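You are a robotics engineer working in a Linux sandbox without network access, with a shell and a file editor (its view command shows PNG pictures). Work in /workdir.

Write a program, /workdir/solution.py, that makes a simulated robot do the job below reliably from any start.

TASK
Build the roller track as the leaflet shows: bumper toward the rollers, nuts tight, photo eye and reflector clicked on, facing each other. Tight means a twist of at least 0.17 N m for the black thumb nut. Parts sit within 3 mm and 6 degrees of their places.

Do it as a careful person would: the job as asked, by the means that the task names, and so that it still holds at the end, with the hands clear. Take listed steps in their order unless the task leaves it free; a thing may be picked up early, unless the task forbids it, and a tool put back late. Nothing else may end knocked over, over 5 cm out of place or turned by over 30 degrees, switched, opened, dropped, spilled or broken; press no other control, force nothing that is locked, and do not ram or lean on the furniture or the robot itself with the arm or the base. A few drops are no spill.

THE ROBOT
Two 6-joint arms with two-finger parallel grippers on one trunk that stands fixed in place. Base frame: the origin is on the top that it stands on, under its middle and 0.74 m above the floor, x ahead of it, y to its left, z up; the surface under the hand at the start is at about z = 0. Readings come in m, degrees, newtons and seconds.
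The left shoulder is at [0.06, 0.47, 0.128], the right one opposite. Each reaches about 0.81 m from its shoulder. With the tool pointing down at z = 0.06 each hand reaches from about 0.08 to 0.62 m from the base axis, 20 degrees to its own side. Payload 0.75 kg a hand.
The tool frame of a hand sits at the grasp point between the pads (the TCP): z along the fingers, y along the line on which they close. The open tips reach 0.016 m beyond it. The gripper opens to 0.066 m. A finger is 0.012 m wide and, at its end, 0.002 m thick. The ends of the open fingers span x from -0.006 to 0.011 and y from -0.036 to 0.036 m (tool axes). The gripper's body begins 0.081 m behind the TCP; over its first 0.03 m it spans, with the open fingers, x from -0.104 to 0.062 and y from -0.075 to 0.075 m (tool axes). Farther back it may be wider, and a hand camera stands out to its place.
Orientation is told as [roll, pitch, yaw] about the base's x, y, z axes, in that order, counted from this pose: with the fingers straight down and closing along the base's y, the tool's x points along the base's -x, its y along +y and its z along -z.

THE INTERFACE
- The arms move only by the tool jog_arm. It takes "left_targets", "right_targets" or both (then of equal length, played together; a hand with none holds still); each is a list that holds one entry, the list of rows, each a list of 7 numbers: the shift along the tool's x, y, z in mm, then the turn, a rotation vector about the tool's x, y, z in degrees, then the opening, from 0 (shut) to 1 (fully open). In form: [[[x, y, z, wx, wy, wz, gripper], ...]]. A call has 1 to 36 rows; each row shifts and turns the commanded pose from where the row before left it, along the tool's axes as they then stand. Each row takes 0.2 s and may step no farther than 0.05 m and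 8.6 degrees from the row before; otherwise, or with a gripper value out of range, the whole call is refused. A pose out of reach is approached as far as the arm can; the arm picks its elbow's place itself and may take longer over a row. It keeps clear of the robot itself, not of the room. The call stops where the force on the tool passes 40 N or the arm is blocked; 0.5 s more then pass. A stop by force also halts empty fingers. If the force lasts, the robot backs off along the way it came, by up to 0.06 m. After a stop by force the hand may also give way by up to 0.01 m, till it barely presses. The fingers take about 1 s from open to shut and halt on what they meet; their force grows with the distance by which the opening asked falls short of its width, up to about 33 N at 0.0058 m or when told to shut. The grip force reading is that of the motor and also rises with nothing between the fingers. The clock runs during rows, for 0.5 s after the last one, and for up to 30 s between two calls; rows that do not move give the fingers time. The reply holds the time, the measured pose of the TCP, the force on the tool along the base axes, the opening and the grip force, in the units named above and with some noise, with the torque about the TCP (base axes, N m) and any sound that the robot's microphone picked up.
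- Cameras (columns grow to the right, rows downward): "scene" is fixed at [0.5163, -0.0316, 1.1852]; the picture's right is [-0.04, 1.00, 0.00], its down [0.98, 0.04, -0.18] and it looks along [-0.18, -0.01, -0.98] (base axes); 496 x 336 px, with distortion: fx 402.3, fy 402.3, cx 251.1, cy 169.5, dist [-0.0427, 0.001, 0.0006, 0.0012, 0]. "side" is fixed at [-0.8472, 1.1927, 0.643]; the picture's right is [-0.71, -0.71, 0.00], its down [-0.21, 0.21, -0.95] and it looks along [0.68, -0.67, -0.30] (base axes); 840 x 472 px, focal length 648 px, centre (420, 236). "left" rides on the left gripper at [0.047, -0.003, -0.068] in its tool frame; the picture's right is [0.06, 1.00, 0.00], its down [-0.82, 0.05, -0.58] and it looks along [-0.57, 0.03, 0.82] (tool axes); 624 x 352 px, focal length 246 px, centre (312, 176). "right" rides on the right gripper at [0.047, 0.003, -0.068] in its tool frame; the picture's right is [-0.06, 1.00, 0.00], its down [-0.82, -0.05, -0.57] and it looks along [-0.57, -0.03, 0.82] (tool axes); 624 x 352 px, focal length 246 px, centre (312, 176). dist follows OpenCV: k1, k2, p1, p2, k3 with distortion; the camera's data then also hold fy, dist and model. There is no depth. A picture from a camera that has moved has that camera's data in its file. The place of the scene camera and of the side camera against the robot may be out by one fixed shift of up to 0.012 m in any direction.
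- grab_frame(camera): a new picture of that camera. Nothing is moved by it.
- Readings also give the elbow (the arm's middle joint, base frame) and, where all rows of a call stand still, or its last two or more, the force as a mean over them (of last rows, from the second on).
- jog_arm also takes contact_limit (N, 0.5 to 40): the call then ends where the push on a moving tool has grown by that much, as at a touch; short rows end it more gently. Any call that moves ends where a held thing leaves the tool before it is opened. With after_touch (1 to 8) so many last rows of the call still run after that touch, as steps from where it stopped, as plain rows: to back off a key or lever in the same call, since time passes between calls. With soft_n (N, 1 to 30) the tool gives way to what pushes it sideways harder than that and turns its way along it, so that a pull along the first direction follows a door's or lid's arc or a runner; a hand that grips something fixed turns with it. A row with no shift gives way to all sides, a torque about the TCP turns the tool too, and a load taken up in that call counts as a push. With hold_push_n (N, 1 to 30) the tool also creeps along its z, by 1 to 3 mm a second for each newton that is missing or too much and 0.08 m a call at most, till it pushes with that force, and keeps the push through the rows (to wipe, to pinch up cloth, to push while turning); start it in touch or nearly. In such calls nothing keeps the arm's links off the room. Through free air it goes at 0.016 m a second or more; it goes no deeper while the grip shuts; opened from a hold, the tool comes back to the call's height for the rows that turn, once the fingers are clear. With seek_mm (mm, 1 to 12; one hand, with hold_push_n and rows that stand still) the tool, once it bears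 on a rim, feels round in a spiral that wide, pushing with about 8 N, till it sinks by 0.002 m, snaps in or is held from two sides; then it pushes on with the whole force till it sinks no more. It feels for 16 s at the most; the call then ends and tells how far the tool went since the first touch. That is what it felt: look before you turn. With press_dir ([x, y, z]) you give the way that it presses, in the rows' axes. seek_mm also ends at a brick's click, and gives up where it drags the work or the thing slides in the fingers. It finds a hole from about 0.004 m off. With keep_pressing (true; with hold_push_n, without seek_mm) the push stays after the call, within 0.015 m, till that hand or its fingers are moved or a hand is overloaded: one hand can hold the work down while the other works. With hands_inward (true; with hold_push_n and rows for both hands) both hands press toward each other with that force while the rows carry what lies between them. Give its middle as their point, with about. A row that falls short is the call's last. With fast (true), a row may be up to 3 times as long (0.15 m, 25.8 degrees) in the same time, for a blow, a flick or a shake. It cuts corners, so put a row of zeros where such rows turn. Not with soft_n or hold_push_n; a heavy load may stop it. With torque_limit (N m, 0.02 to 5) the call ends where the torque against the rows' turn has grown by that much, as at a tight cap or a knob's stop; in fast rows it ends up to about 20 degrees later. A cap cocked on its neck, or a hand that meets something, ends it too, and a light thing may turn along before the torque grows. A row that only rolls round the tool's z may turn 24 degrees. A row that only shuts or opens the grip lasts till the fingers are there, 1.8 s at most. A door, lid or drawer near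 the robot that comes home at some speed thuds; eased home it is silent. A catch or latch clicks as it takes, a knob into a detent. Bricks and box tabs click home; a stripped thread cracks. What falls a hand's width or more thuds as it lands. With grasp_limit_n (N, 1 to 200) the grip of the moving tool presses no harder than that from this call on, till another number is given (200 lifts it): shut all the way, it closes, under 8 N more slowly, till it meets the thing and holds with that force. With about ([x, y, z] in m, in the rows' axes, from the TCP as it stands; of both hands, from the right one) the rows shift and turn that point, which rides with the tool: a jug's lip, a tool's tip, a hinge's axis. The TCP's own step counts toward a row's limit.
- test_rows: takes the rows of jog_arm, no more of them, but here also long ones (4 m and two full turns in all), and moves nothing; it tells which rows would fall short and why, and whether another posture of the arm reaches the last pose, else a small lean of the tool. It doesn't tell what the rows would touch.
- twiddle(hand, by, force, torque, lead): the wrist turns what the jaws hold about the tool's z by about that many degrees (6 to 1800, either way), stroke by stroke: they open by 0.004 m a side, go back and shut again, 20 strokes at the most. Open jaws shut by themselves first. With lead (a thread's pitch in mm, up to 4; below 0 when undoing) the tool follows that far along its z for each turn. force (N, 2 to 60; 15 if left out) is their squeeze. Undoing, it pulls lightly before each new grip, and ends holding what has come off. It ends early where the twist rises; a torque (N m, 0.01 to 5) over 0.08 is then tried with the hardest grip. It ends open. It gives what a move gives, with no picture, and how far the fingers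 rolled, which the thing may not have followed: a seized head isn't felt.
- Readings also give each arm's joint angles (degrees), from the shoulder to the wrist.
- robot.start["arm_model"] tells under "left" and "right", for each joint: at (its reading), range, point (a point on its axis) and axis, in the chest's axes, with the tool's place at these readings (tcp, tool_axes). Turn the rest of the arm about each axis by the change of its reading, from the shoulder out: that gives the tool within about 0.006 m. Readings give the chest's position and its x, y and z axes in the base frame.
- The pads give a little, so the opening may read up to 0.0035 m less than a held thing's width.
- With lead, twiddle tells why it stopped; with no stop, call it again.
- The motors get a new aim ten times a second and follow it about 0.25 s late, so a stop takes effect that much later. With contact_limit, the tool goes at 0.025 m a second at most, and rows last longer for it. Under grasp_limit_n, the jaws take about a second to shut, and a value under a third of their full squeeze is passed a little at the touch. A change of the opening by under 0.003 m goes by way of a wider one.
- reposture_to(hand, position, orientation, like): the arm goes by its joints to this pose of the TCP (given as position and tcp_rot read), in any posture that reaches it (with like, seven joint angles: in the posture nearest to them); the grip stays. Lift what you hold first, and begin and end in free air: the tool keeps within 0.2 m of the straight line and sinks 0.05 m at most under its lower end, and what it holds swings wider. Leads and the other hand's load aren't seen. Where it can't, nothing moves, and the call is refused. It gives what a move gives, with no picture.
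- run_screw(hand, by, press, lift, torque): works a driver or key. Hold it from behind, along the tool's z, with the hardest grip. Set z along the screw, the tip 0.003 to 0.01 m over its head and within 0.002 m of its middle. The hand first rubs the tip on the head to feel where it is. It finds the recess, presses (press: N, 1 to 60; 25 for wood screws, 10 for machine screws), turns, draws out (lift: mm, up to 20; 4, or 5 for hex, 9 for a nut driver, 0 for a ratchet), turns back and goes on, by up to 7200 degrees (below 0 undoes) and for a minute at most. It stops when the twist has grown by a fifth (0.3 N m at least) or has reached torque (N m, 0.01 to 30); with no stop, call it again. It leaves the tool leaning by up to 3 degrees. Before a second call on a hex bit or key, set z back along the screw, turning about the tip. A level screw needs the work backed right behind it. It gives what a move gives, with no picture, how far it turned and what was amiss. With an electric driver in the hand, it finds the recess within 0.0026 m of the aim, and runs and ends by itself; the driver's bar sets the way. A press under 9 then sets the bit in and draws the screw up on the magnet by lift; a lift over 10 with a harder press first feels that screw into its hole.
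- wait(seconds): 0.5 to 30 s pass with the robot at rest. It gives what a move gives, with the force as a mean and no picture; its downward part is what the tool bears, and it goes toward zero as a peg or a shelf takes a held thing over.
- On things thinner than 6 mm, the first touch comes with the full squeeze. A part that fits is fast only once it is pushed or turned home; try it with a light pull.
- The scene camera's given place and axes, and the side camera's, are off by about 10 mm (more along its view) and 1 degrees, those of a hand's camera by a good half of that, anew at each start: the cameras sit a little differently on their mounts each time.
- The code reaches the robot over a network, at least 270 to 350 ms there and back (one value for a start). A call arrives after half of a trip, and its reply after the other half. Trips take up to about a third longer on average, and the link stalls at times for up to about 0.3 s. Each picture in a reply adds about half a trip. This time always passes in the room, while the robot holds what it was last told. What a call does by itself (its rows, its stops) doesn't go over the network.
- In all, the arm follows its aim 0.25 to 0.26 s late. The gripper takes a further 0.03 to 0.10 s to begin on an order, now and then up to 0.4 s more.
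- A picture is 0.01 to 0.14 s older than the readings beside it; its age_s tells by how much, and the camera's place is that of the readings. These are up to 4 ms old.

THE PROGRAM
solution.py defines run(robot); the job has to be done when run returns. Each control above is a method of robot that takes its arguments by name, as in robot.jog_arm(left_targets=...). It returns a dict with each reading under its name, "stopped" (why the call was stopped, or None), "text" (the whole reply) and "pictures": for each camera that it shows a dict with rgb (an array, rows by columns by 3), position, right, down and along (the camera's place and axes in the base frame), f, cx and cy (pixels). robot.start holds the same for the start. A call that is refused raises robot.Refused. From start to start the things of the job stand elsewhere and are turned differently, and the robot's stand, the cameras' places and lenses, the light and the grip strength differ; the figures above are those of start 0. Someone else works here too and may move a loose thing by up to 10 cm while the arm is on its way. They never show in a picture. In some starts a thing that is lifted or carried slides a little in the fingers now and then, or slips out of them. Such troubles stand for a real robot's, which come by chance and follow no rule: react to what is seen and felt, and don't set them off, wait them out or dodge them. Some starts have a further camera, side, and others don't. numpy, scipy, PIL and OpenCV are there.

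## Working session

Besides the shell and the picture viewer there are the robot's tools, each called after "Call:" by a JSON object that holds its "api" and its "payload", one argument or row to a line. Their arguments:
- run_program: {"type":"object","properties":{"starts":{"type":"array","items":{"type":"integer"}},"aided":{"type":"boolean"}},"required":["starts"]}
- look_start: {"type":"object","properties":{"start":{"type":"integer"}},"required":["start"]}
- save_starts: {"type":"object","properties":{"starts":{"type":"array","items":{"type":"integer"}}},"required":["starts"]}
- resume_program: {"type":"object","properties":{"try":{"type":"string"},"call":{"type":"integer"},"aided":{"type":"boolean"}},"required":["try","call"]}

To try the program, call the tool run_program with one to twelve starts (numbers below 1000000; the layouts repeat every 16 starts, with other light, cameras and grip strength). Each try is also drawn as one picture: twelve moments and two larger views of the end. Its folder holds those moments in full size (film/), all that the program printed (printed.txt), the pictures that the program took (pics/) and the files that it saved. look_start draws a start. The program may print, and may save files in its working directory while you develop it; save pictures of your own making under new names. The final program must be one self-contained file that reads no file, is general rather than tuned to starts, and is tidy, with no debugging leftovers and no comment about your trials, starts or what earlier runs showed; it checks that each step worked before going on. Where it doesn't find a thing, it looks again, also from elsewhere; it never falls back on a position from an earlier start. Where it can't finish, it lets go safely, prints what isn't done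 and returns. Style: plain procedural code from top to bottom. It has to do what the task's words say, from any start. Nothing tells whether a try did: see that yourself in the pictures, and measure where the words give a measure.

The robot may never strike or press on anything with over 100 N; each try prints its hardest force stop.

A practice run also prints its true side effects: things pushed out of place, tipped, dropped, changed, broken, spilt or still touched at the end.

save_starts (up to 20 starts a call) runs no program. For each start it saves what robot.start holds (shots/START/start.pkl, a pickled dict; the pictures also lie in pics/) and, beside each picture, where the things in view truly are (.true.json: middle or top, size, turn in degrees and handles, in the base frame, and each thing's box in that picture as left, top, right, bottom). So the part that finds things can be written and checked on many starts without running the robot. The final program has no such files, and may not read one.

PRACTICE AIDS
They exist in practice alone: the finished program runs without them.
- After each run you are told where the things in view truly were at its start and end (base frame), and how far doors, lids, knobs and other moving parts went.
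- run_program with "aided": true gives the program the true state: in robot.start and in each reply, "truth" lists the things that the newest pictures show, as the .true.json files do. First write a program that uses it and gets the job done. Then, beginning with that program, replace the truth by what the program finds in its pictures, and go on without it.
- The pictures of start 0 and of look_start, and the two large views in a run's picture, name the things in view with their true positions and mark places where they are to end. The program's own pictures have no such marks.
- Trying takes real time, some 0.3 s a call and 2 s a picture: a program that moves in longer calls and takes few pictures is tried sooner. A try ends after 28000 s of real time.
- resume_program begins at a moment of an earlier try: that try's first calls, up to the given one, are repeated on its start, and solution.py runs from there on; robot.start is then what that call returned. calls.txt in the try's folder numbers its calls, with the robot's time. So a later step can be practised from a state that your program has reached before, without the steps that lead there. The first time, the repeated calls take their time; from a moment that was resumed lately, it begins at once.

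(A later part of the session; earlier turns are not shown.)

View /workdir/v/g0.png

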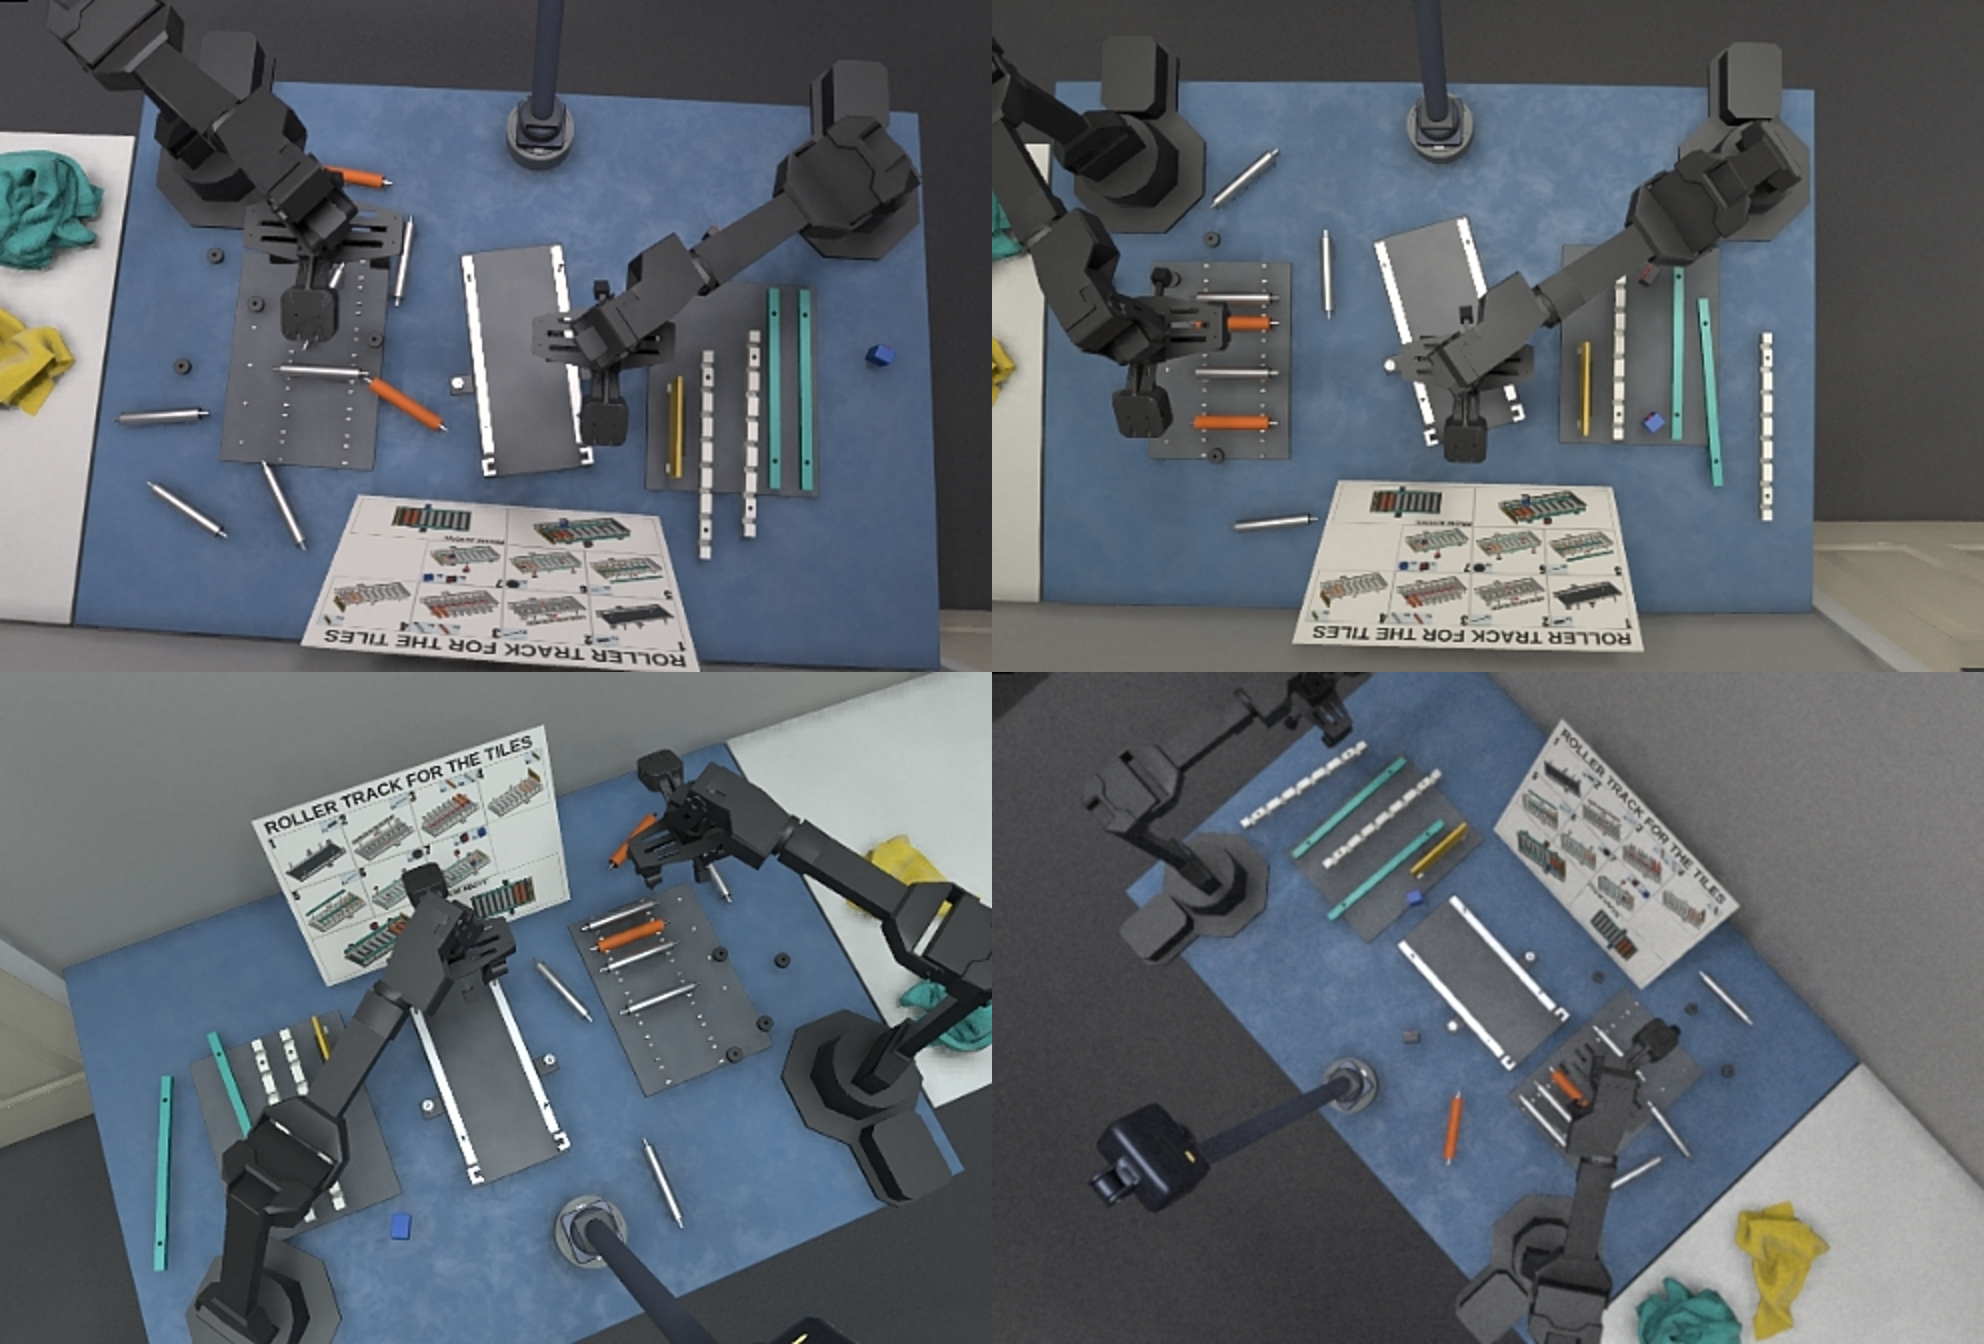

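View /workdir/v/g1.png

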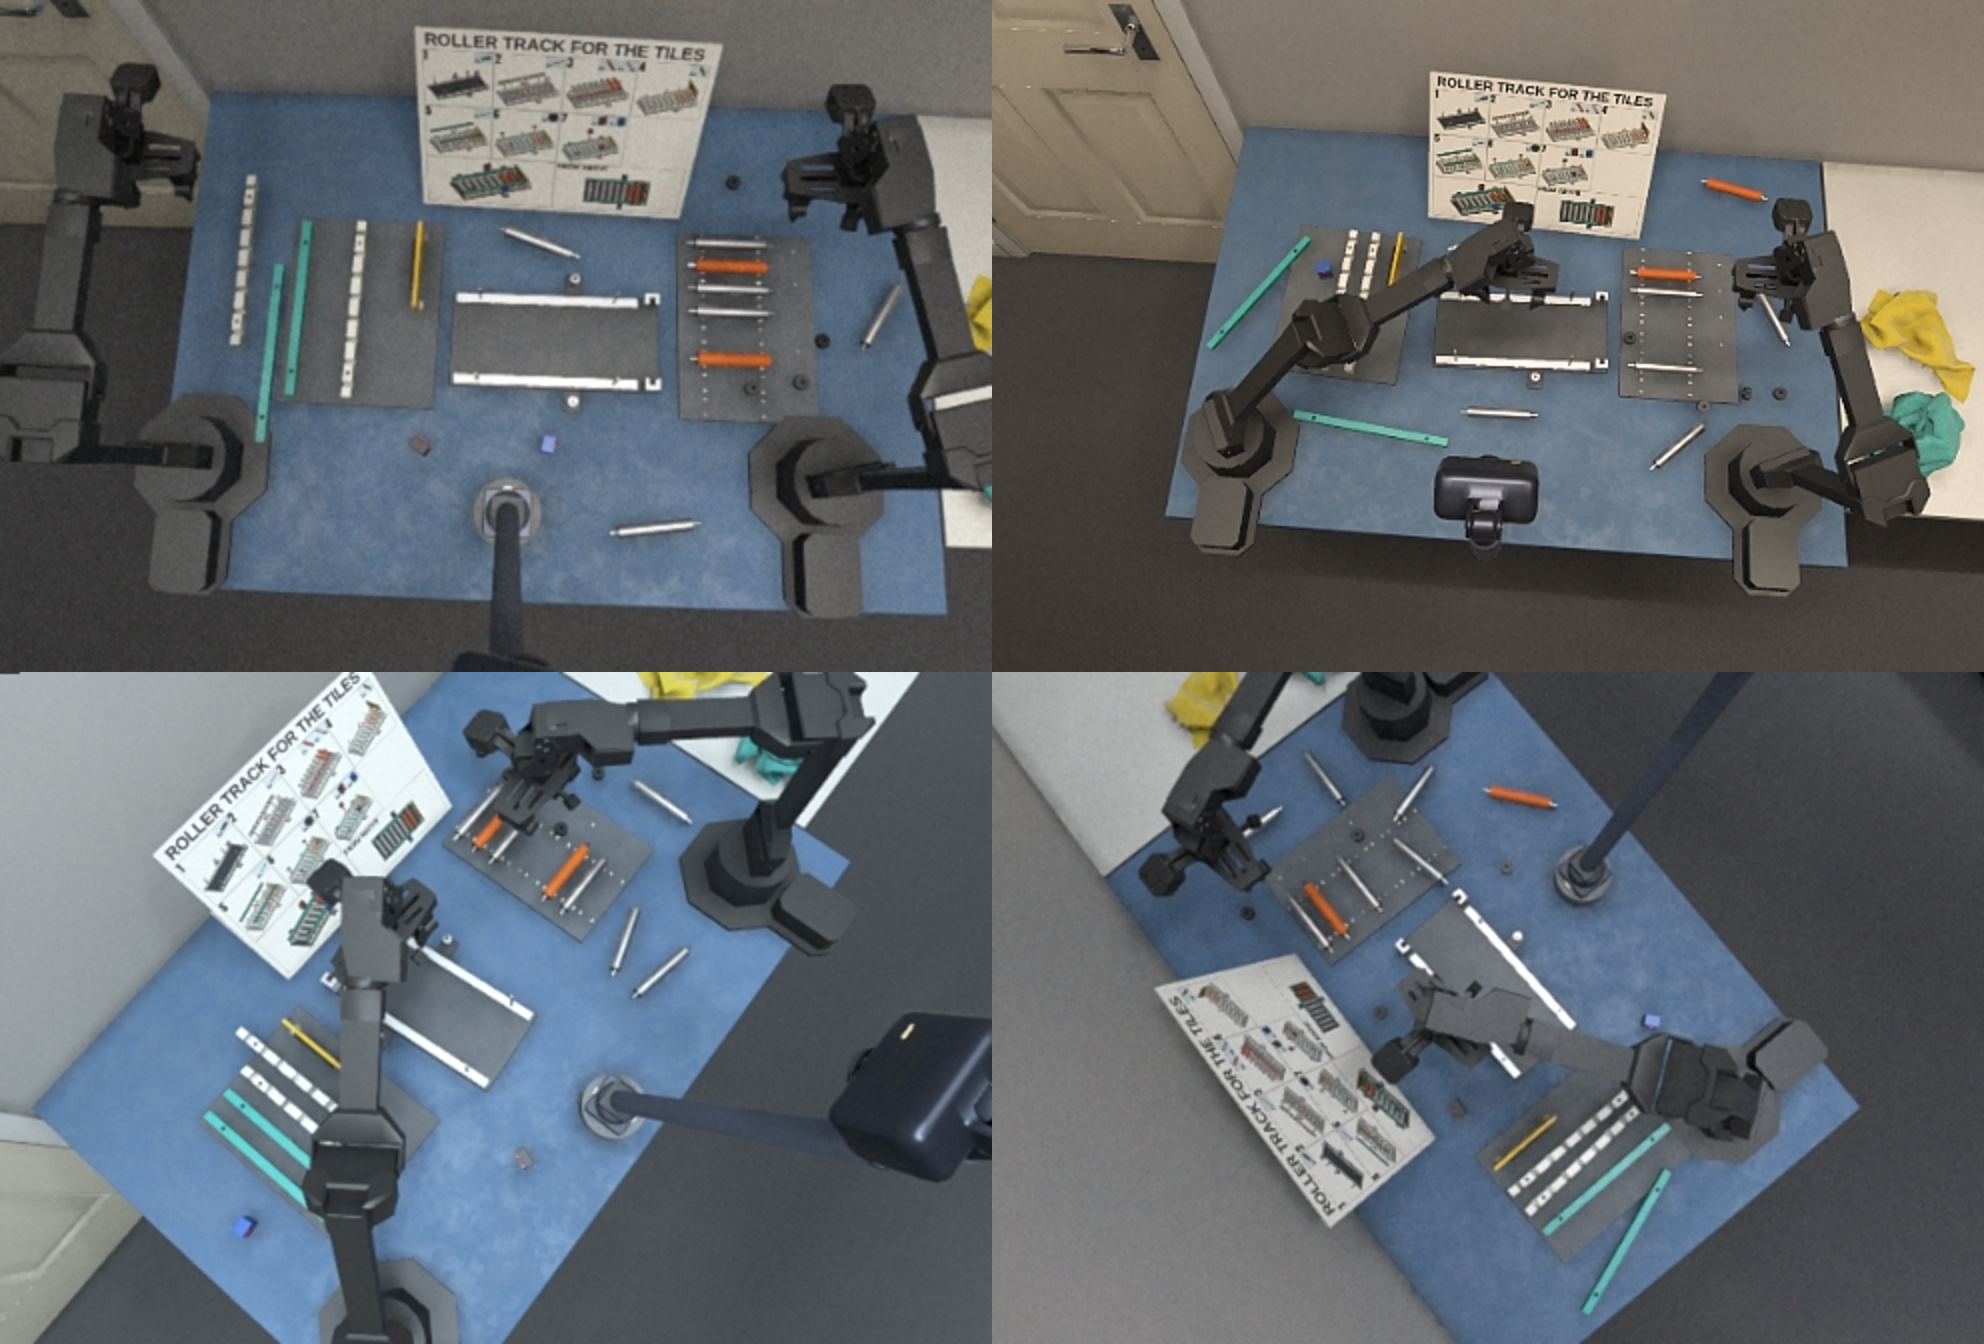

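View /workdir/v/g2.png

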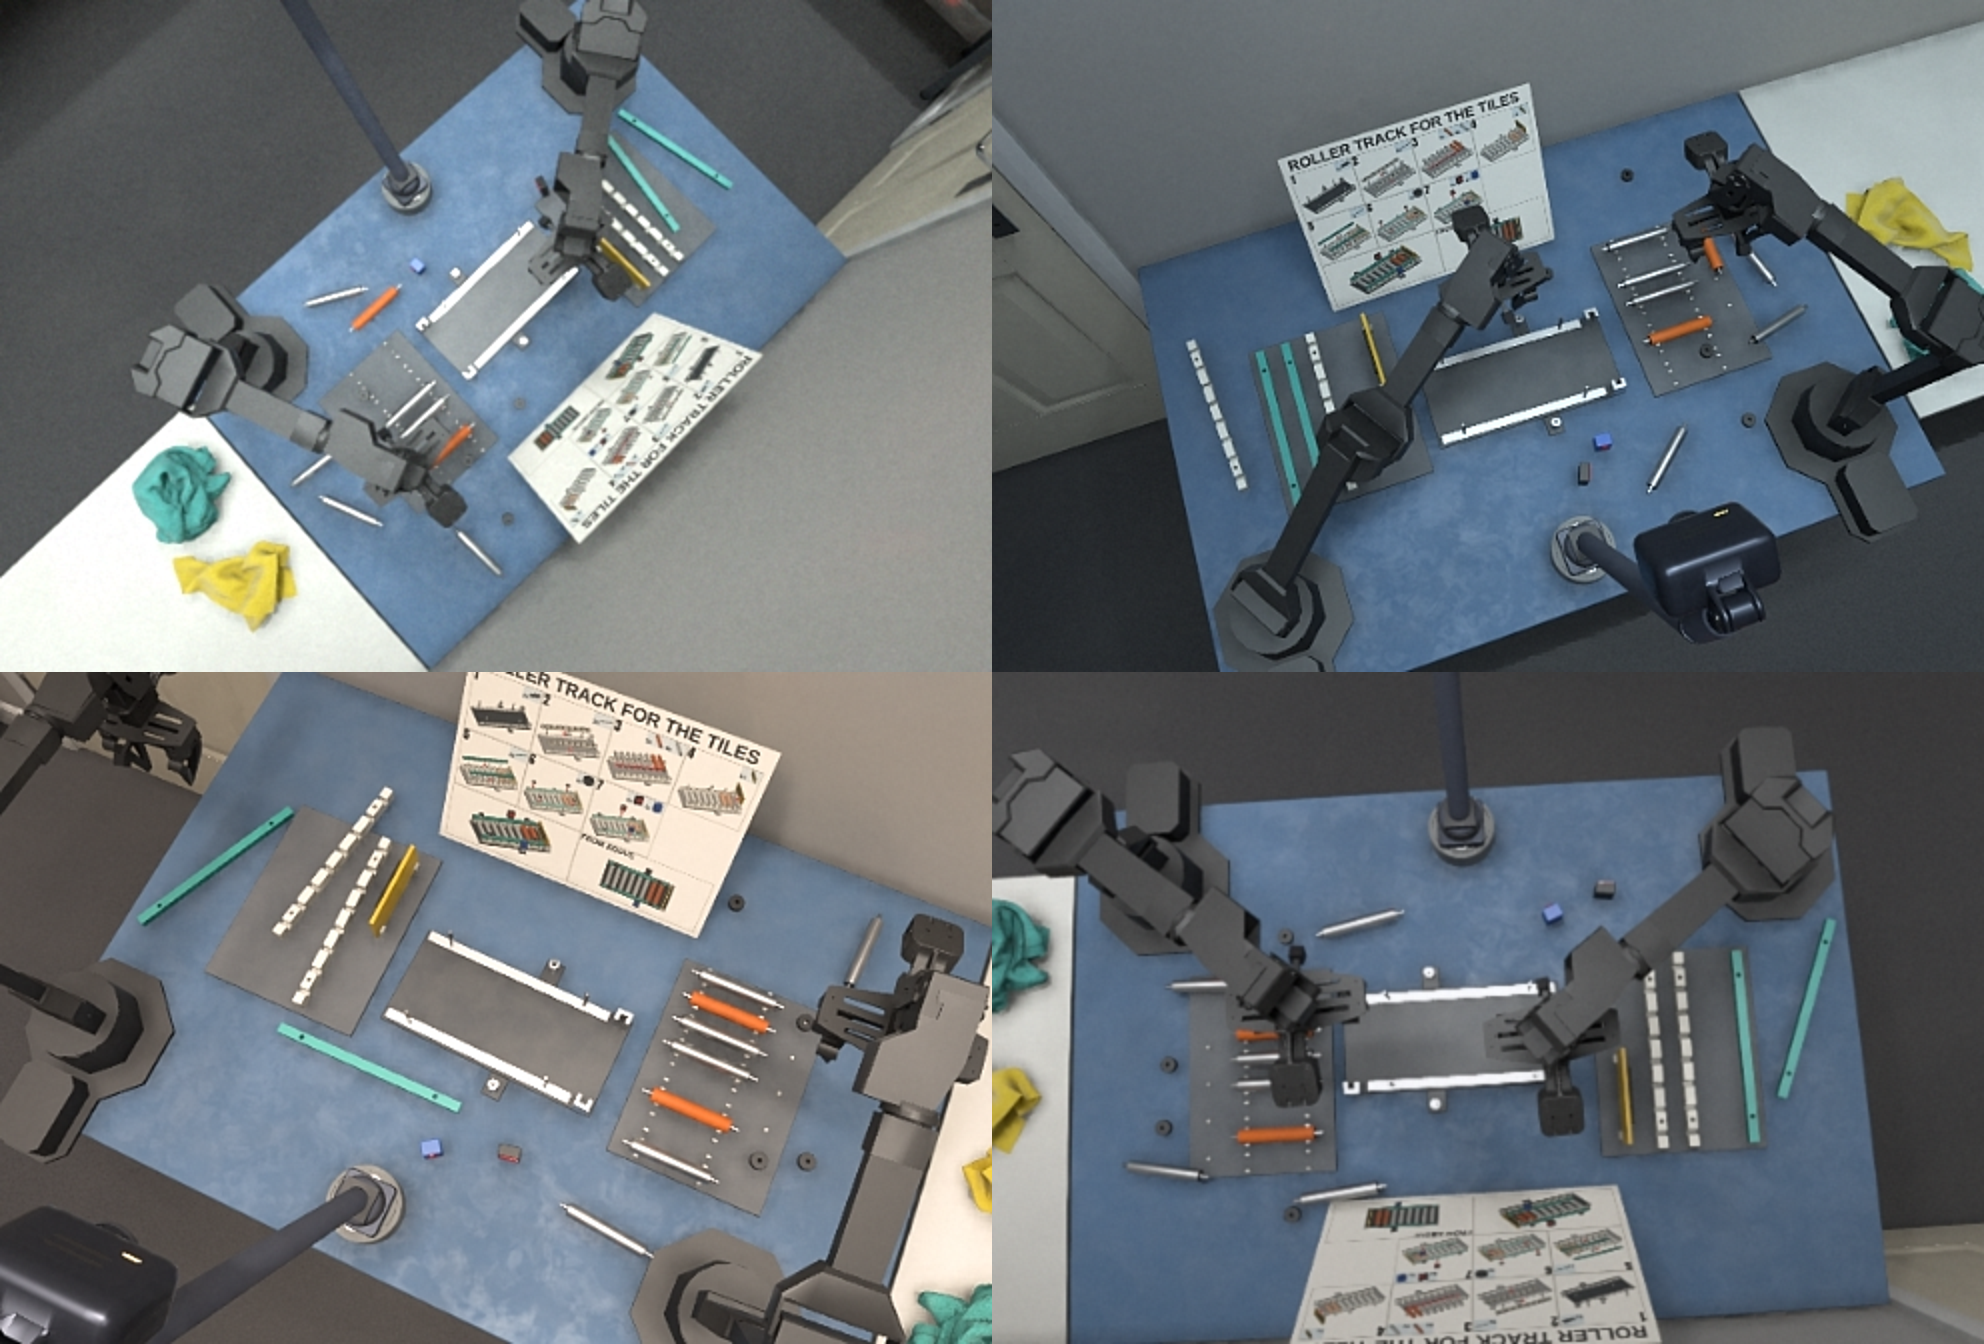

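View /workdir/v/g3.png

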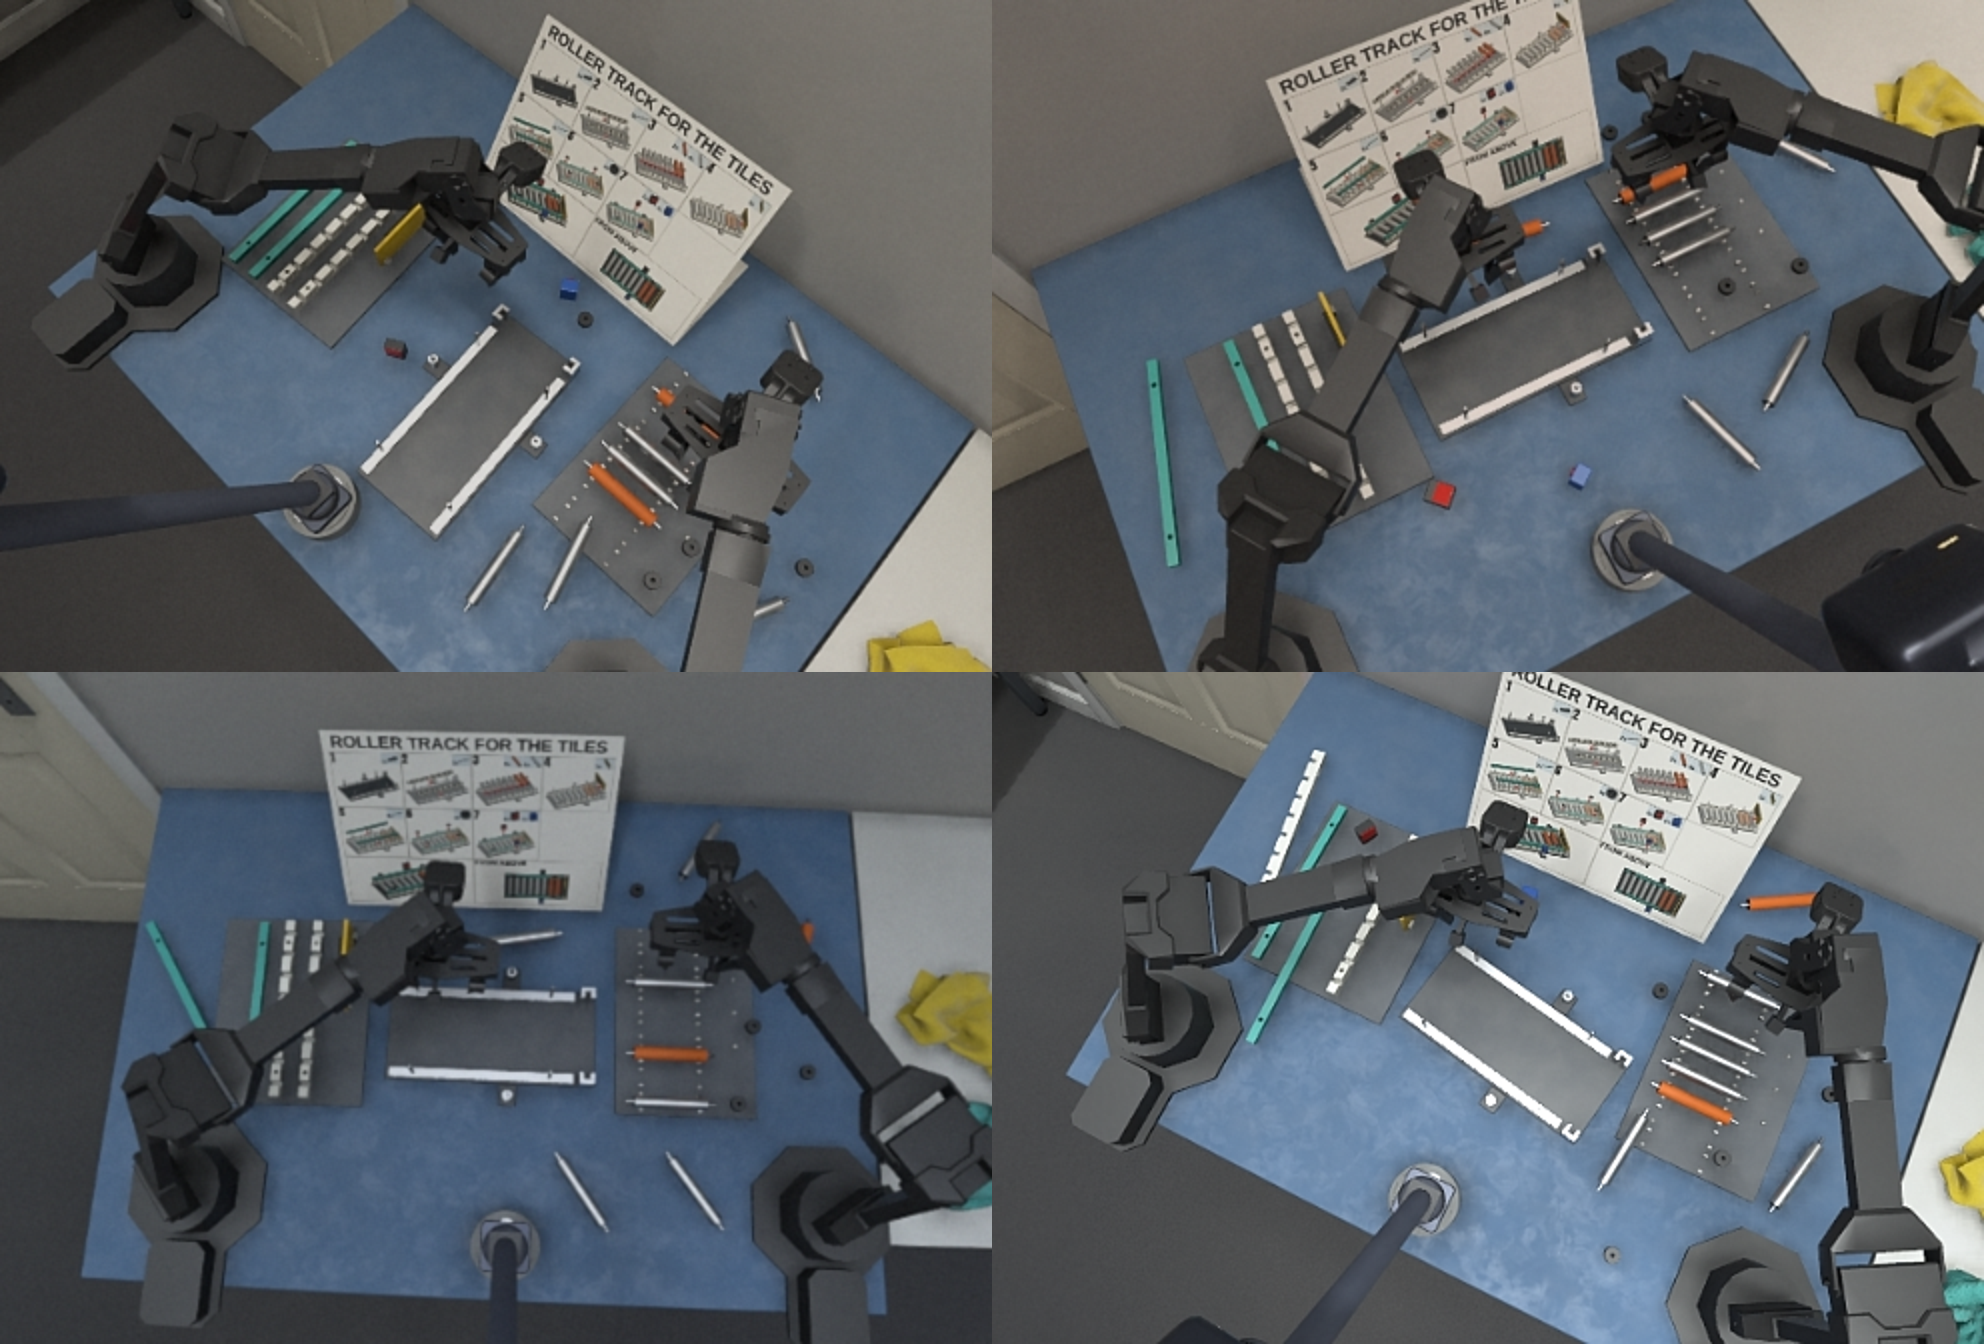

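```bash
cd /workdir; python3 - <<'E'
import json,glob,pickle
names=set()
for s in range(16):
    seen={}
    for f in sorted(glob.glob(f'shots/{s}/pics/*.true.json')):
        for t in json.load(open(f))['things']:
            seen[(t['name'],tuple(t['centre']))]=t
    d=pickle.load(open(f'shots/{s}/start.pkl','rb'))
    print('start',s,list(d['pictures']),d['pictures']['scene']['position'],d['pictures']['scene']['f'],d['pictures']['left']['f'],d['arm_model']['left']['point'][1],d['arm_model']['right']['point'][1],d['chest position'])
    for k,t in sorted(seen.items()):
        names.add((t['name'],tuple(t['size'])))
        if 'bed' in k[0] or 'stop' in k[0] or 'strip' in k[0] or 'rail' in k[0] or 'eye' in k[0] or 'refl' in k[0]: print('   ',t['name'][:12],t['centre'],t['yaw'],t['tilt'],end=';')
    print()
print(names)
E
```

```text
start 0 ['scene', 'right', 'left', 'side'] [ 0.5163 -0.0316  1.1852] 402.3 246.2 [0.06, 0.47, 0.0] [0.06, -0.47, 0.0] [0.0001, -0.0, 0.128]
    roller track [0.335, -0.007, 0.033] 9.0 0;    teal guide r [0.36, 0.348, 0.014] 0.0 0;    teal guide r [0.36, 0.393, 0.014] 0.0 0;    white bearin [0.426, 0.314, 0.018] 178.0 0;    white bearin [0.458, 0.251, 0.018] 0.0 0;    yellow end s [0.426, 0.208, 0.034] -90.0 0;
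start 1 ['scene', 'right', 'left', 'side'] [0.3521 0.0867 1.197 ] 382.1 246.2 [0.06, 0.47, 0.0] [0.06, -0.47, 0.0] [-0.0002, 0.0001, 0.128]
    roller track [0.306, 0.015, 0.033] 17.0 0;    teal guide r [0.327, 0.365, 0.014] 0.0 0;    teal guide r [0.397, 0.416, 0.014] 5.0 0;    white bearin [0.326, 0.275, 0.018] 0.0 0;    white bearin [0.449, 0.503, 0.01] 0.0 0;    yellow end s [0.392, 0.225, 0.034] -90.0 0;
start 2 ['scene', 'right', 'left', 'side'] [0.0127 0.1315 1.1544] 379.5 246.2 [0.06, 0.47, 0.0] [0.06, -0.47, 0.0] [-0.0, 0.0, 0.128]
    roller track [0.28, 0.054, 0.033] 180.0 0;    teal guide r [0.309, 0.551, 0.006] -16.0 0;    teal guide r [0.342, 0.416, 0.014] 4.0 0;    white bearin [0.302, 0.318, 0.018] 0.0 0;    white bearin [0.302, 0.363, 0.018] 0.0 0;    yellow end s [0.368, 0.268, 0.034] -90.0 0;
start 3 ['scene', 'right', 'left', 'side'] [ 0.1929 -0.1869  1.5484] 405.6 246.2 [0.06, 0.47, 0.0] [0.06, -0.47, 0.0] [-0.0, 0.0, 0.1278]
    roller track [0.311, -0.02, 0.033] -91.0 0;    teal guide r [0.322, 0.262, 0.014] -1.0 0;    teal guide r [0.352, 0.403, 0.014] 0.0 0;    white bearin [0.318, 0.499, 0.01] -8.0 0;    white bearin [0.383, 0.34, 0.018] 178.0 0;    yellow end s [0.418, 0.218, 0.034] -90.0 0;
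start 4 ['scene', 'right', 'left', 'side'] [ 1.1000e-02 -7.0000e-04  1.1702e+00] 382.6 246.2 [0.06, 0.47, 0.0] [0.06, -0.47, 0.0] [0.0001, -0.0002, 0.1281]
    roller track [0.265, -0.066, 0.033] -90.0 0;    teal guide r [0.234, 0.382, 0.006] 180.0 0;    teal guide r [0.307, 0.341, 0.014] -1.0 0;    white bearin [0.306, 0.251, 0.018] -1.0 0;    white bearin [0.382, 0.438, 0.01] 1.0 0;    yellow end s [0.371, 0.155, 0.034] -91.0 0;
start 5 ['scene', 'right', 'left', 'side'] [-0.2811 -0.02    1.5309] 430.7 246.2 [0.06, 0.47, 0.0] [0.06, -0.47, 0.0] [0.0002, 0.0001, 0.1281]
    roller track [0.312, -0.023, 0.033] -88.0 0;    teal guide r [0.104, 0.238, 0.006] -96.0 0;    teal guide r [0.357, 0.483, 0.011] 147.0 4;    white bearin [0.349, 0.28, 0.018] -3.0 0;    white bearin [0.351, 0.325, 0.018] -3.0 0;    yellow end s [0.411, 0.226, 0.034] -93.0 0;
start 6 ['scene', 'right', 'left', 'side'] [0.0513 0.2001 1.1154] 347.6 246.2 [0.06, 0.47, 0.0] [0.06, -0.47, 0.0] [-0.0, 0.0001, 0.1282]
    roller track [0.338, 0.04, 0.033] 5.0 0;    teal guide r [0.352, 0.358, 0.014] 0.0 0;    teal guide r [0.352, 0.403, 0.014] 0.0 0;    white bearin [0.352, 0.313, 0.018] 0.0 0;    white bearin [0.402, 0.271, 0.018] 1.0 0;    yellow end s [0.418, 0.218, 0.034] -90.0 0;
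start 7 ['scene', 'right', 'left', 'side'] [0.3225 0.1666 1.1845] 327.8 246.2 [0.06, 0.47, 0.0] [0.06, -0.47, 0.0] [-0.0, -0.0001, 0.128]
    roller track [0.256, 0.045, 0.033] -87.0 0;    teal guide r [0.305, 0.44, 0.014] 2.0 0;    teal guide r [0.346, 0.545, 0.011] -159.0 5;    white bearin [0.306, 0.387, 0.018] 4.0 0;    white bearin [0.308, 0.35, 0.018] 2.0 0;    yellow end s [0.375, 0.302, 0.034] -88.0 0;
start 8 ['scene', 'right', 'left', 'side'] [ 0.4407 -0.1579  1.2005] 298.1 246.2 [0.06, 0.47, 0.0] [0.06, -0.47, 0.0] [0.0001, -0.0, 0.128]
    roller track [0.297, -0.017, 0.033] -88.0 0;    teal guide r [0.302, 0.371, 0.014] -8.0 0;    teal guide r [0.314, 0.478, 0.006] -168.0 0;    white bearin [0.349, 0.307, 0.018] 1.0 0;    white bearin [0.35, 0.262, 0.018] 1.0 0;    yellow end s [0.417, 0.214, 0.034] -89.0 0;
start 9 ['scene', 'right', 'left', 'side'] [-0.1603  0.1833  1.4017] 430.7 246.2 [0.06, 0.47, 0.0] [0.06, -0.47, 0.0] [-0.0, 0.0001, 0.128]
    roller track [0.303, -0.006, 0.033] -91.0 0;    teal guide r [0.352, 0.358, 0.014] 0.0 0;    teal guide r [0.352, 0.403, 0.014] 0.0 0;    white bearin [0.352, 0.313, 0.018] 0.0 0;    white bearin [0.412, 0.498, 0.01] 6.0 0;    yellow end s [0.418, 0.218, 0.034] -90.0 0;
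start 10 ['scene', 'right', 'left', 'side'] [-0.0104 -0.2171  1.19  ] 430.7 246.2 [0.06, 0.47, 0.0] [0.06, -0.47, 0.0] [-0.0001, -0.0, 0.1281]
    roller track [0.312, -0.061, 0.033] -92.0 0;    teal guide r [0.17, 0.087, 0.006] 90.0 0;    teal guide r [0.358, 0.445, 0.006] -25.0 0;    white bearin [0.352, 0.218, 0.018] 0.0 0;    white bearin [0.432, 0.275, 0.018] 171.0 0;    yellow end s [0.418, 0.168, 0.034] -90.0 0;
start 11 ['scene', 'right', 'left', 'side'] [0.4409 0.0365 1.2017] 390.8 246.2 [0.06, 0.47, 0.0] [0.06, -0.47, 0.0] [0.0, -0.0001, 0.1281]
    roller track [0.317, -0.03, 0.033] -90.0 0;    teal guide r [0.3, 0.505, 0.006] 158.0 0;    teal guide r [0.352, 0.403, 0.014] 0.0 0;    white bearin [0.352, 0.268, 0.018] 0.0 0;    white bearin [0.352, 0.313, 0.018] 0.0 0;    yellow end s [0.418, 0.218, 0.034] -90.0 0;
start 12 ['scene', 'right', 'left', 'side'] [ 0.0311 -0.3019  1.0765] 377.4 246.2 [0.06, 0.47, 0.0] [0.06, -0.47, 0.0] [-0.0001, -0.0, 0.1281]
    roller track [0.23, -0.063, 0.033] 4.0 0;    teal guide r [0.297, 0.403, 0.014] 5.0 0;    teal guide r [0.301, 0.359, 0.014] 5.0 0;    white bearin [0.304, 0.314, 0.018] 5.0 0;    white bearin [0.308, 0.269, 0.018] 5.0 0;    yellow end s [0.378, 0.224, 0.034] -85.0 0;
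start 13 ['scene', 'right', 'left', 'side'] [-0.0301  0.2105  1.131 ] 430.7 246.2 [0.06, 0.47, 0.0] [0.06, -0.47, 0.0] [0.0, 0.0001, 0.1279]
    roller track [0.314, -0.009, 0.033] -90.0 0;    teal guide r [0.352, 0.358, 0.014] 0.0 0;    teal guide r [0.381, 0.497, 0.006] -13.0 0;    white bearin [0.352, 0.268, 0.018] 0.0 0;    white bearin [0.352, 0.313, 0.018] 0.0 0;    yellow end s [0.418, 0.218, 0.034] -90.0 0;
start 14 ['scene', 'right', 'left', 'side'] [0.0694 0.0019 1.163 ] 373.3 246.2 [0.06, 0.47, 0.0] [0.06, -0.47, 0.0] [-0.0002, 0.0001, 0.128]
    roller track [0.315, 0.034, 0.033] -90.0 0;    teal guide r [0.344, 0.41, 0.014] 1.0 0;    teal guide r [0.363, 0.531, 0.011] 34.0 3;    white bearin [0.345, 0.365, 0.018] 1.0 0;    white bearin [0.346, 0.32, 0.018] 1.0 0;    yellow end s [0.413, 0.271, 0.034] -89.0 0;
start 15 ['scene', 'right', 'left', 'side'] [ 0.0632 -0.0866  1.1027] 373.4 246.2 [0.06, 0.47, 0.0] [0.06, -0.47, 0.0] [0.0, -0.0, 0.128]
    roller track [0.268, -0.013, 0.033] -101.0 0;    teal guide r [0.232, 0.348, 0.014] -178.0 0;    teal guide r [0.352, 0.403, 0.014] 0.0 0;    white bearin [0.352, 0.268, 0.018] 0.0 0;    white bearin [0.43, 0.467, 0.007] 9.0 90;    yellow end s [0.418, 0.218, 0.034] -90.0 0;
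{('steel roller', (0.02, 0.138, 0.02)), ('yellow end stop', (0.012, 0.136, 0.052)), ('orange brake roller', (0.02, 0.138, 0.02)), ('roller track bed', (0.327, 0.22, 0.066)), ('teal guide rail', (0.285, 0.014, 0.012)), ('white bearing strip', (0.285, 0.014, 0.02)), ('black thumb nut', (0.024, 0.024, 0.013))}
```

```bash
cd /workdir; cat > solution.py <<'E'
import numpy as np, time, os, sys
from scipy.spatial.transform import Rotation as Rot
R0=np.diag([-1.,1,-1])
def rpy(a): return Rot.from_euler('xyz',a,degrees=True).as_matrix()@R0
def run(robot):
    print(os.getcwd(), os.listdir('.'), [a for a in dir(robot) if not a.startswith('_')], os.cpu_count())
    st=dict(robot.start)
    def pose(h): return np.array(st[h+'_position']), rpy(st[h+'_tcp_rot'])
    cmd={h:pose(h) for h in ('left','right')}
    def go(h,p,R,g=1.0,**kw):
        p0,Ra=cmd[h]; p=np.array(p,float)
        rv=Rot.from_matrix(Ra.T@R).as_rotvec()
        n=int(max(np.linalg.norm(p-p0)/0.04,np.degrees(np.linalg.norm(rv))/8))+1
        rows=[];Rc=Ra
        for i in range(n):
            rows.append(list(Rc.T@(p-p0)/n*1000)+list(np.degrees(rv)/n)+[g]); Rc=Rc@Rot.from_rotvec(rv/n).as_matrix()
        t=time.time()
        r=robot.jog_arm(**{h+'_targets':[[[float(x) for x in a] for a in rows]]},**kw)
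        st.update(r); cmd[h]=(p,R)
        q,Q=pose(h)
        print(h,'n',n,'t',r['time'],'real',round(time.time()-t,2),'err',np.round((q-p)*1000,1),np.round(np.degrees(Rot.from_matrix(Q@R.T).as_rotvec()),1),r['stopped'],list(r['pictures']),r[h+'_ft_force'])
        return r
    r=go('left',*cmd['left']); print(r['text']); print(r.keys())
    for i in range(3): go('left',*cmd['left'])
    go('left',[0.35,0.25,0.25],rpy([0,0,0]))
    for i in range(3): go('left',*cmd['left'])
    go('right',[0.3,-0.4,0.25],rpy([0,0,0]))
    t=time.time(); r=robot.grab_frame(camera='scene'); print(r['text'],r.keys(),time.time()-t)
    for y in (0.08,0.0,-0.08):
        go('left',[0.5,y,0.2],rpy([0,-20,0]))
        r=robot.grab_frame(camera='left')
    r=robot.test_rows(left_targets=[[[-300,0,0,0,0,0,1]]]); print(r)
E
```

```text
(no output)
```

Call:
{"api": "run_program", "payload": {
  "starts": [0],
  "aided": true
}}

```text
start 0: the program ran to its end; ended at 17 s after 17 calls; force stops 0; side effects: none; picture: runs/002_start0/film.png
truly, at the start (base frame, m): roller track bed middle [0.335, -0.007, 0.033], turned 9.0 degrees; white bearing strip middle [0.426, 0.314, 0.018], turned 178.0 degrees; teal guide rail middle [0.36, 0.393, 0.014], turned 0.0 degrees; white bearing strip middle [0.458, 0.251, 0.018], turned 0.0 degrees; teal guide rail middle [0.36, 0.348, 0.014], turned 0.0 degrees; steel roller middle [0.275, -0.299, 0.018], turned -110.0 degrees; steel roller middle [0.201, -0.189, 0.01], turned 85.0 degrees; steel roller middle [0.573, -0.467, 0.01], turned 151.0 degrees; steel roller middle [0.371, -0.294, 0.018], turned 0.0 degrees; steel roller middle [0.56, -0.332, 0.01], turned -57.0 degrees; steel roller middle [0.446, -0.519,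 0.01], turned -173.0 degrees; orange brake roller middle [0.074, -0.285, 0.01], turned 172.0 degrees; orange brake roller middle [0.411, -0.171, 0.014], turned 178.0 degrees; yellow end stop middle [0.426, 0.208, 0.034], turned -90.0 degrees; black thumb nut middle [0.207, -0.469, 0.007], turned 162.0 degrees; black thumb nut middle [0.321, -0.222, 0.015], turned -150.0 degrees
truly, at the end (base frame, m): roller track bed middle [0.335, -0.007, 0.033], turned 9.0 degrees; white bearing strip middle [0.426, 0.314, 0.018], turned 178.0 degrees; teal guide rail middle [0.36, 0.393, 0.014], turned 0.0 degrees; white bearing strip middle [0.458, 0.251, 0.018], turned 0.0 degrees; teal guide rail middle [0.36, 0.348, 0.014], turned 0.0 degrees; steel roller middle [0.275, -0.299, 0.018], turned -110.0 degrees; steel roller middle [0.201, -0.189, 0.01], turned 85.0 degrees; steel roller middle [0.573, -0.467, 0.01], turned 151.0 degrees; steel roller middle [0.371, -0.294, 0.018], turned 0.0 degrees; steel roller middle [0.56, -0.332, 0.01], turned -57.0 degrees; steel roller middle [0.446, -0.519, 0.01], turned -173.0 degrees; orange brake roller middle [0.074, -0.285, 0.01], turned 172.0 degrees; orange brake roller middle [0.411, -0.171, 0.014], turned 178.0 degrees; yellow end stop middle [0.426, 0.208, 0.034], turned -90.0 degrees; black thumb nut middle [0.207, -0.469, 0.007], turned 162.0 degrees; black thumb nut middle [0.321, -0.222, 0.015], turned -150.0 degrees
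and would fall short': 'row 1 (row 1: the arm is stretched; short by 0.3 m and 0.0 degrees; no clear posture reaches the last pose from here)', 'truth': [{'name': 'roller track bed', 'centre': [0.335, -0.007, 0.033], 'size': [0.327, 0.22, 0.066], 'yaw': 9.0, 'tilt': 0, 'foot_top_z': [0.0, 0.066]}, {'name': 'white bearing strip', 'centre': [0.426, 0.314, 0.018], 'size': [0.285, 0.014, 0.02], 'yaw': 178.0, 'tilt': 0, 'foot_top_z': [0.008, 0.028]}, {'name': 'teal guide rail', 'centre': [0.36, 0.393, 0.014], 'size': [0.285, 0.014, 0.012], 'yaw': 0.0, 'tilt': 0, 'foot_top_z': [0.008, 0.02]}, {'name': 'white bearing strip', 'centre': [0.458, 0.251, 0.018], 'size': [0.285, 0.014, 0.02], 'yaw': 0.0, 'tilt': 0, 'foot_top_z': [0.008, 0.028]}, {'name': 'teal guide rail', 'centre': [0.36, 0.348, 0.014], 'size': [0.285, 0.014, 0.012], 'yaw': 0.0, 'tilt': 0, 'foot_top_z': [0.008, 0.02]}, {'name': 'steel roller', 'centre': [0.275, -0.299, 0.018], 'size': [0.02, 0.138, 0.02], 'yaw': -110.0, 'tilt': 11, 'foot_top_z': [0.006, 0.03]}, {'name': 'steel roller', 'centre': [0.201, -0.189, 0.01], 'size': [0.02, 0.138, 0.02], 'yaw': 85.0, 'tilt': 0, 'foot_top_z': [0.0, 0.02]}, {'name': 'steel roller', 'centre': [0.573, -0.467, 0.01], 'size': [0.02, 0.138, 0.02], 'yaw': 151.0, 'tilt': 0, 'foot_top_z': [0.0, 0.02]}, {'name': 'steel roller', 'centre': [0.371, -0.294, 0.018], 'size': [0.02, 0.138, 0.02], 'yaw': 0.0, 'tilt': 5, 'foot_top_z': [0.007, 0.029]}, {'name': 'steel roller', 'centre': [0.56, -0.332, 0.01], 'size': [0.02, 0.138, 0.02], 'yaw': -57.0, 'tilt': 101, 'foot_top_z': [-0.002, 0.023]}, {'name': 'steel roller', 'centre': [0.446, -0.519, 0.01], 'size': [0.02, 0.138, 0.02], 'yaw': -173.0, 'tilt': 0, 'foot_top_z': [0.0, 0.02]}, {'name': 'orange brake roller', 'centre': [0.074, -0.285, 0.01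], 'size': [0.02, 0.138, 0.02], 'yaw': 172.0, 'tilt': 0, 'foot_top_z': [0.0, 0.02]}, {'name': 'orange brake roller', 'centre': [0.411, -0.171, 0.014], 'size': [0.02, 0.138, 0.02], 'yaw': 178.0, 'tilt': 99, 'foot_top_z': [-0.003, 0.031]}, {'name': 'yellow end stop', 'centre': [0.426, 0.208, 0.034], 'size': [0.012, 0.136, 0.052], 'yaw': -90.0, 'tilt': 0, 'foot_top_z': [0.008, 0.06]}, {'name': 'black thumb nut', 'centre': [0.207, -0.469, 0.007], 'size': [0.024, 0.024, 0.013], 'yaw': 162.0, 'tilt': 0, 'foot_top_z': [0.0, 0.013]}, {'name': 'black thumb nut', 'centre': [0.321, -0.222, 0.015], 'size': [0.024, 0.024, 0.013], 'yaw': -150.0, 'tilt': 0, 'foot_top_z': [0.008, 0.021]}], 'pictures': {}}
```

```bash
cd /workdir; ls -R runs/002_start0; cut -c1-400 runs/002_start0/printed.txt | head -60; cat runs/002_start0/calls.txt | cut -c1-200
```

```text
runs/002_start0:
calls.txt
film
film.png
pics
printed.txt
solution.py

runs/002_start0/film:
00_0s.png
01_0s.png
02_6s.png
03_6s.png
04_6s.png
05_11s.png
06_11s.png
07_16s.png
08_16s.png
09_16s.png
10_17s.png
11_17s.png

runs/002_start0/pics:
000_left.json
000_left.png
000_right.json
000_right.png
000_scene.json
000_scene.png
000_side.json
000_side.png
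011_scene.json
011_scene.png
013_left.json
013_left.png
015_left.json
015_left.png
018_left.json
018_left.png
/workdir/runs/002_start0 ['.link', 'solution.py', 'printed.txt', 'pics'] ['Refused', 'start'] 2
left n 1 t 0.9 real 0.59 err [-0.3  0.4  0.1] [ 0.2  0.1 -0. ] None [] [-10.6, 13.3, -7.6]
time: 0.9
left_position: [0.3465, 0.0629, 0.2156]
left_tcp_rot: [1.0, 0.7, -0.3]
left_ft_force: [-10.6, 13.3, -7.6]
left_mean force: [-8.37, 12.12, -7.35]
left_moment: [-0.2, -0.23, 0.03]
left_opening: 0.0659
left_gripper_force: 0.0
left_joint angles: [54.9, 31.9, 0.0, 45.8, 0.0, 103.5, 54.5]
left_elbow: [0.1797, 0.299, 0.351]
right_position: [0.2819, -0.2134, 0.3221]
right_tcp_rot: [-0.6, 0.5, 0.2]
right_ft_force: [-1.3, -0.8, -2.0]
right_mean force: [-0.88, -0.77, -1.89]
right_moment: [0.23, -0.21, -0.02]
right_opening: 0.0659
right_gripper_force: 0.1
right_joint angles: [49.1, -0.5, 0.0, 72.4, 0.0, 108.9, 48.9]
right_elbow: [0.097, -0.4271, 0.4288]
left joints allow a turn about the tool's z of: [230.0, -120.0]
chest position: [0.0001, -0.0, 0.128]
chest axes: [[1.0, 0.0, 0.0], [0.0, 1.0, 0.0], [0.0, 0.0, 1.0]]
dict_keys(['stopped', 'text', 'time', 'left_position', 'left_tcp_rot', 'left_ft_force', 'left_mean force', 'left_moment', 'left_opening', 'left_gripper_force', 'left_joint angles', 'left_elbow', 'right_position', 'right_tcp_rot', 'right_ft_force', 'right_mean force', 'right_moment', 'right_opening', 'right_gripper_force', 'right_joint angles', 'right_elbow', "left joints allow a turn about the too
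left n 1 t 1.9 real 0.66 err [-0.3  0.3  0.2] [ 0.2  0.1 -0. ] None [] [-8.3, 12.1, -6.9]
left n 1 t 2.9 real 0.62 err [-0.3  0.3  0.3] [ 0.1  0.1 -0. ] None [] [-9.2, 10.4, -6.3]
left n 1 t 3.9 real 0.62 err [-0.2  0.2  0.4] [ 0.1  0.1 -0. ] None [] [-6.3, 9.3, -6.2]
left n 5 t 5.7 real 1.13 err [-1.3 -3.3 -1.4] [-0.   0.2  0.1] None [] [8.3, -7.2, 5.2]
left n 1 t 6.7 real 1.22 err [-1.9 -2.6 -2.2] [ 0.1  0.3 -0. ] None [] [9.2, -8.1, 5.6]
left n 1 t 7.7 real 0.69 err [-2.  -2.5 -2.2] [ 0.1  0.3 -0. ] None [] [8.6, -7.3, 4.6]
left n 1 t 8.7 real 0.65 err [-2.  -2.4 -2.2] [ 0.1  0.3 -0. ] None [] [8.2, -6.8, 4.7]
right n 6 t 10.7 real 1.21 err [ 2.5  0.4 -0.1] [0.2 0.4 0.1] None [] [7.9, 2.8, 5.7]
taken dict_keys(['stopped', 'text', 'taken', 'truth', 'pictures']) 0.9935252666473389
left n 6 t 13.2 real 1.3 err [-1.   2.1 -0.1] [-0.4  0.7 -0. ] None [] [-13.5, 14.8, -7.8]
left n 3 t 14.7 real 0.81 err [-0.3 69.8  1.3] [-0.4  0.1  0.2] None [] [-9.1, 9.6, -4.2]
left n 3 t 16.2 real 0.73 err [ -0.5 148.6   0.7] [-0.4  0.1  0.1] None [] [-7.8, 9.5, -2.7]
{'stopped': None, 'text': 'left hand would fall short: row 1 (row 1: the arm is stretched; short by 0.3 m and 0.0 degrees; no clear posture reaches the last pose from here)', 'left hand would fall short': 'row 1 (row 1: the arm is stretched; short by 0.3 m and 0.0 degrees; no clear posture reaches the last pose from here)', 'truth': [{'name': 'roller track bed', 'centre': [0.335, -0.007, 0.033], '
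1 0.9 s jog_arm
2 1.9 s jog_arm
3 2.9 s jog_arm
4 3.9 s jog_arm
5 5.7 s jog_arm
6 6.7 s jog_arm
7 7.7 s jog_arm
8 8.7 s jog_arm
9 10.7 s jog_arm
10 11.0 s grab_frame
11 13.2 s jog_arm
12 13.4 s grab_frame
13 14.7 s jog_arm
14 15.0 s grab_frame
15 16.2 s jog_arm
16 16.5 s grab_frame
17 16.9 s test_rows
```

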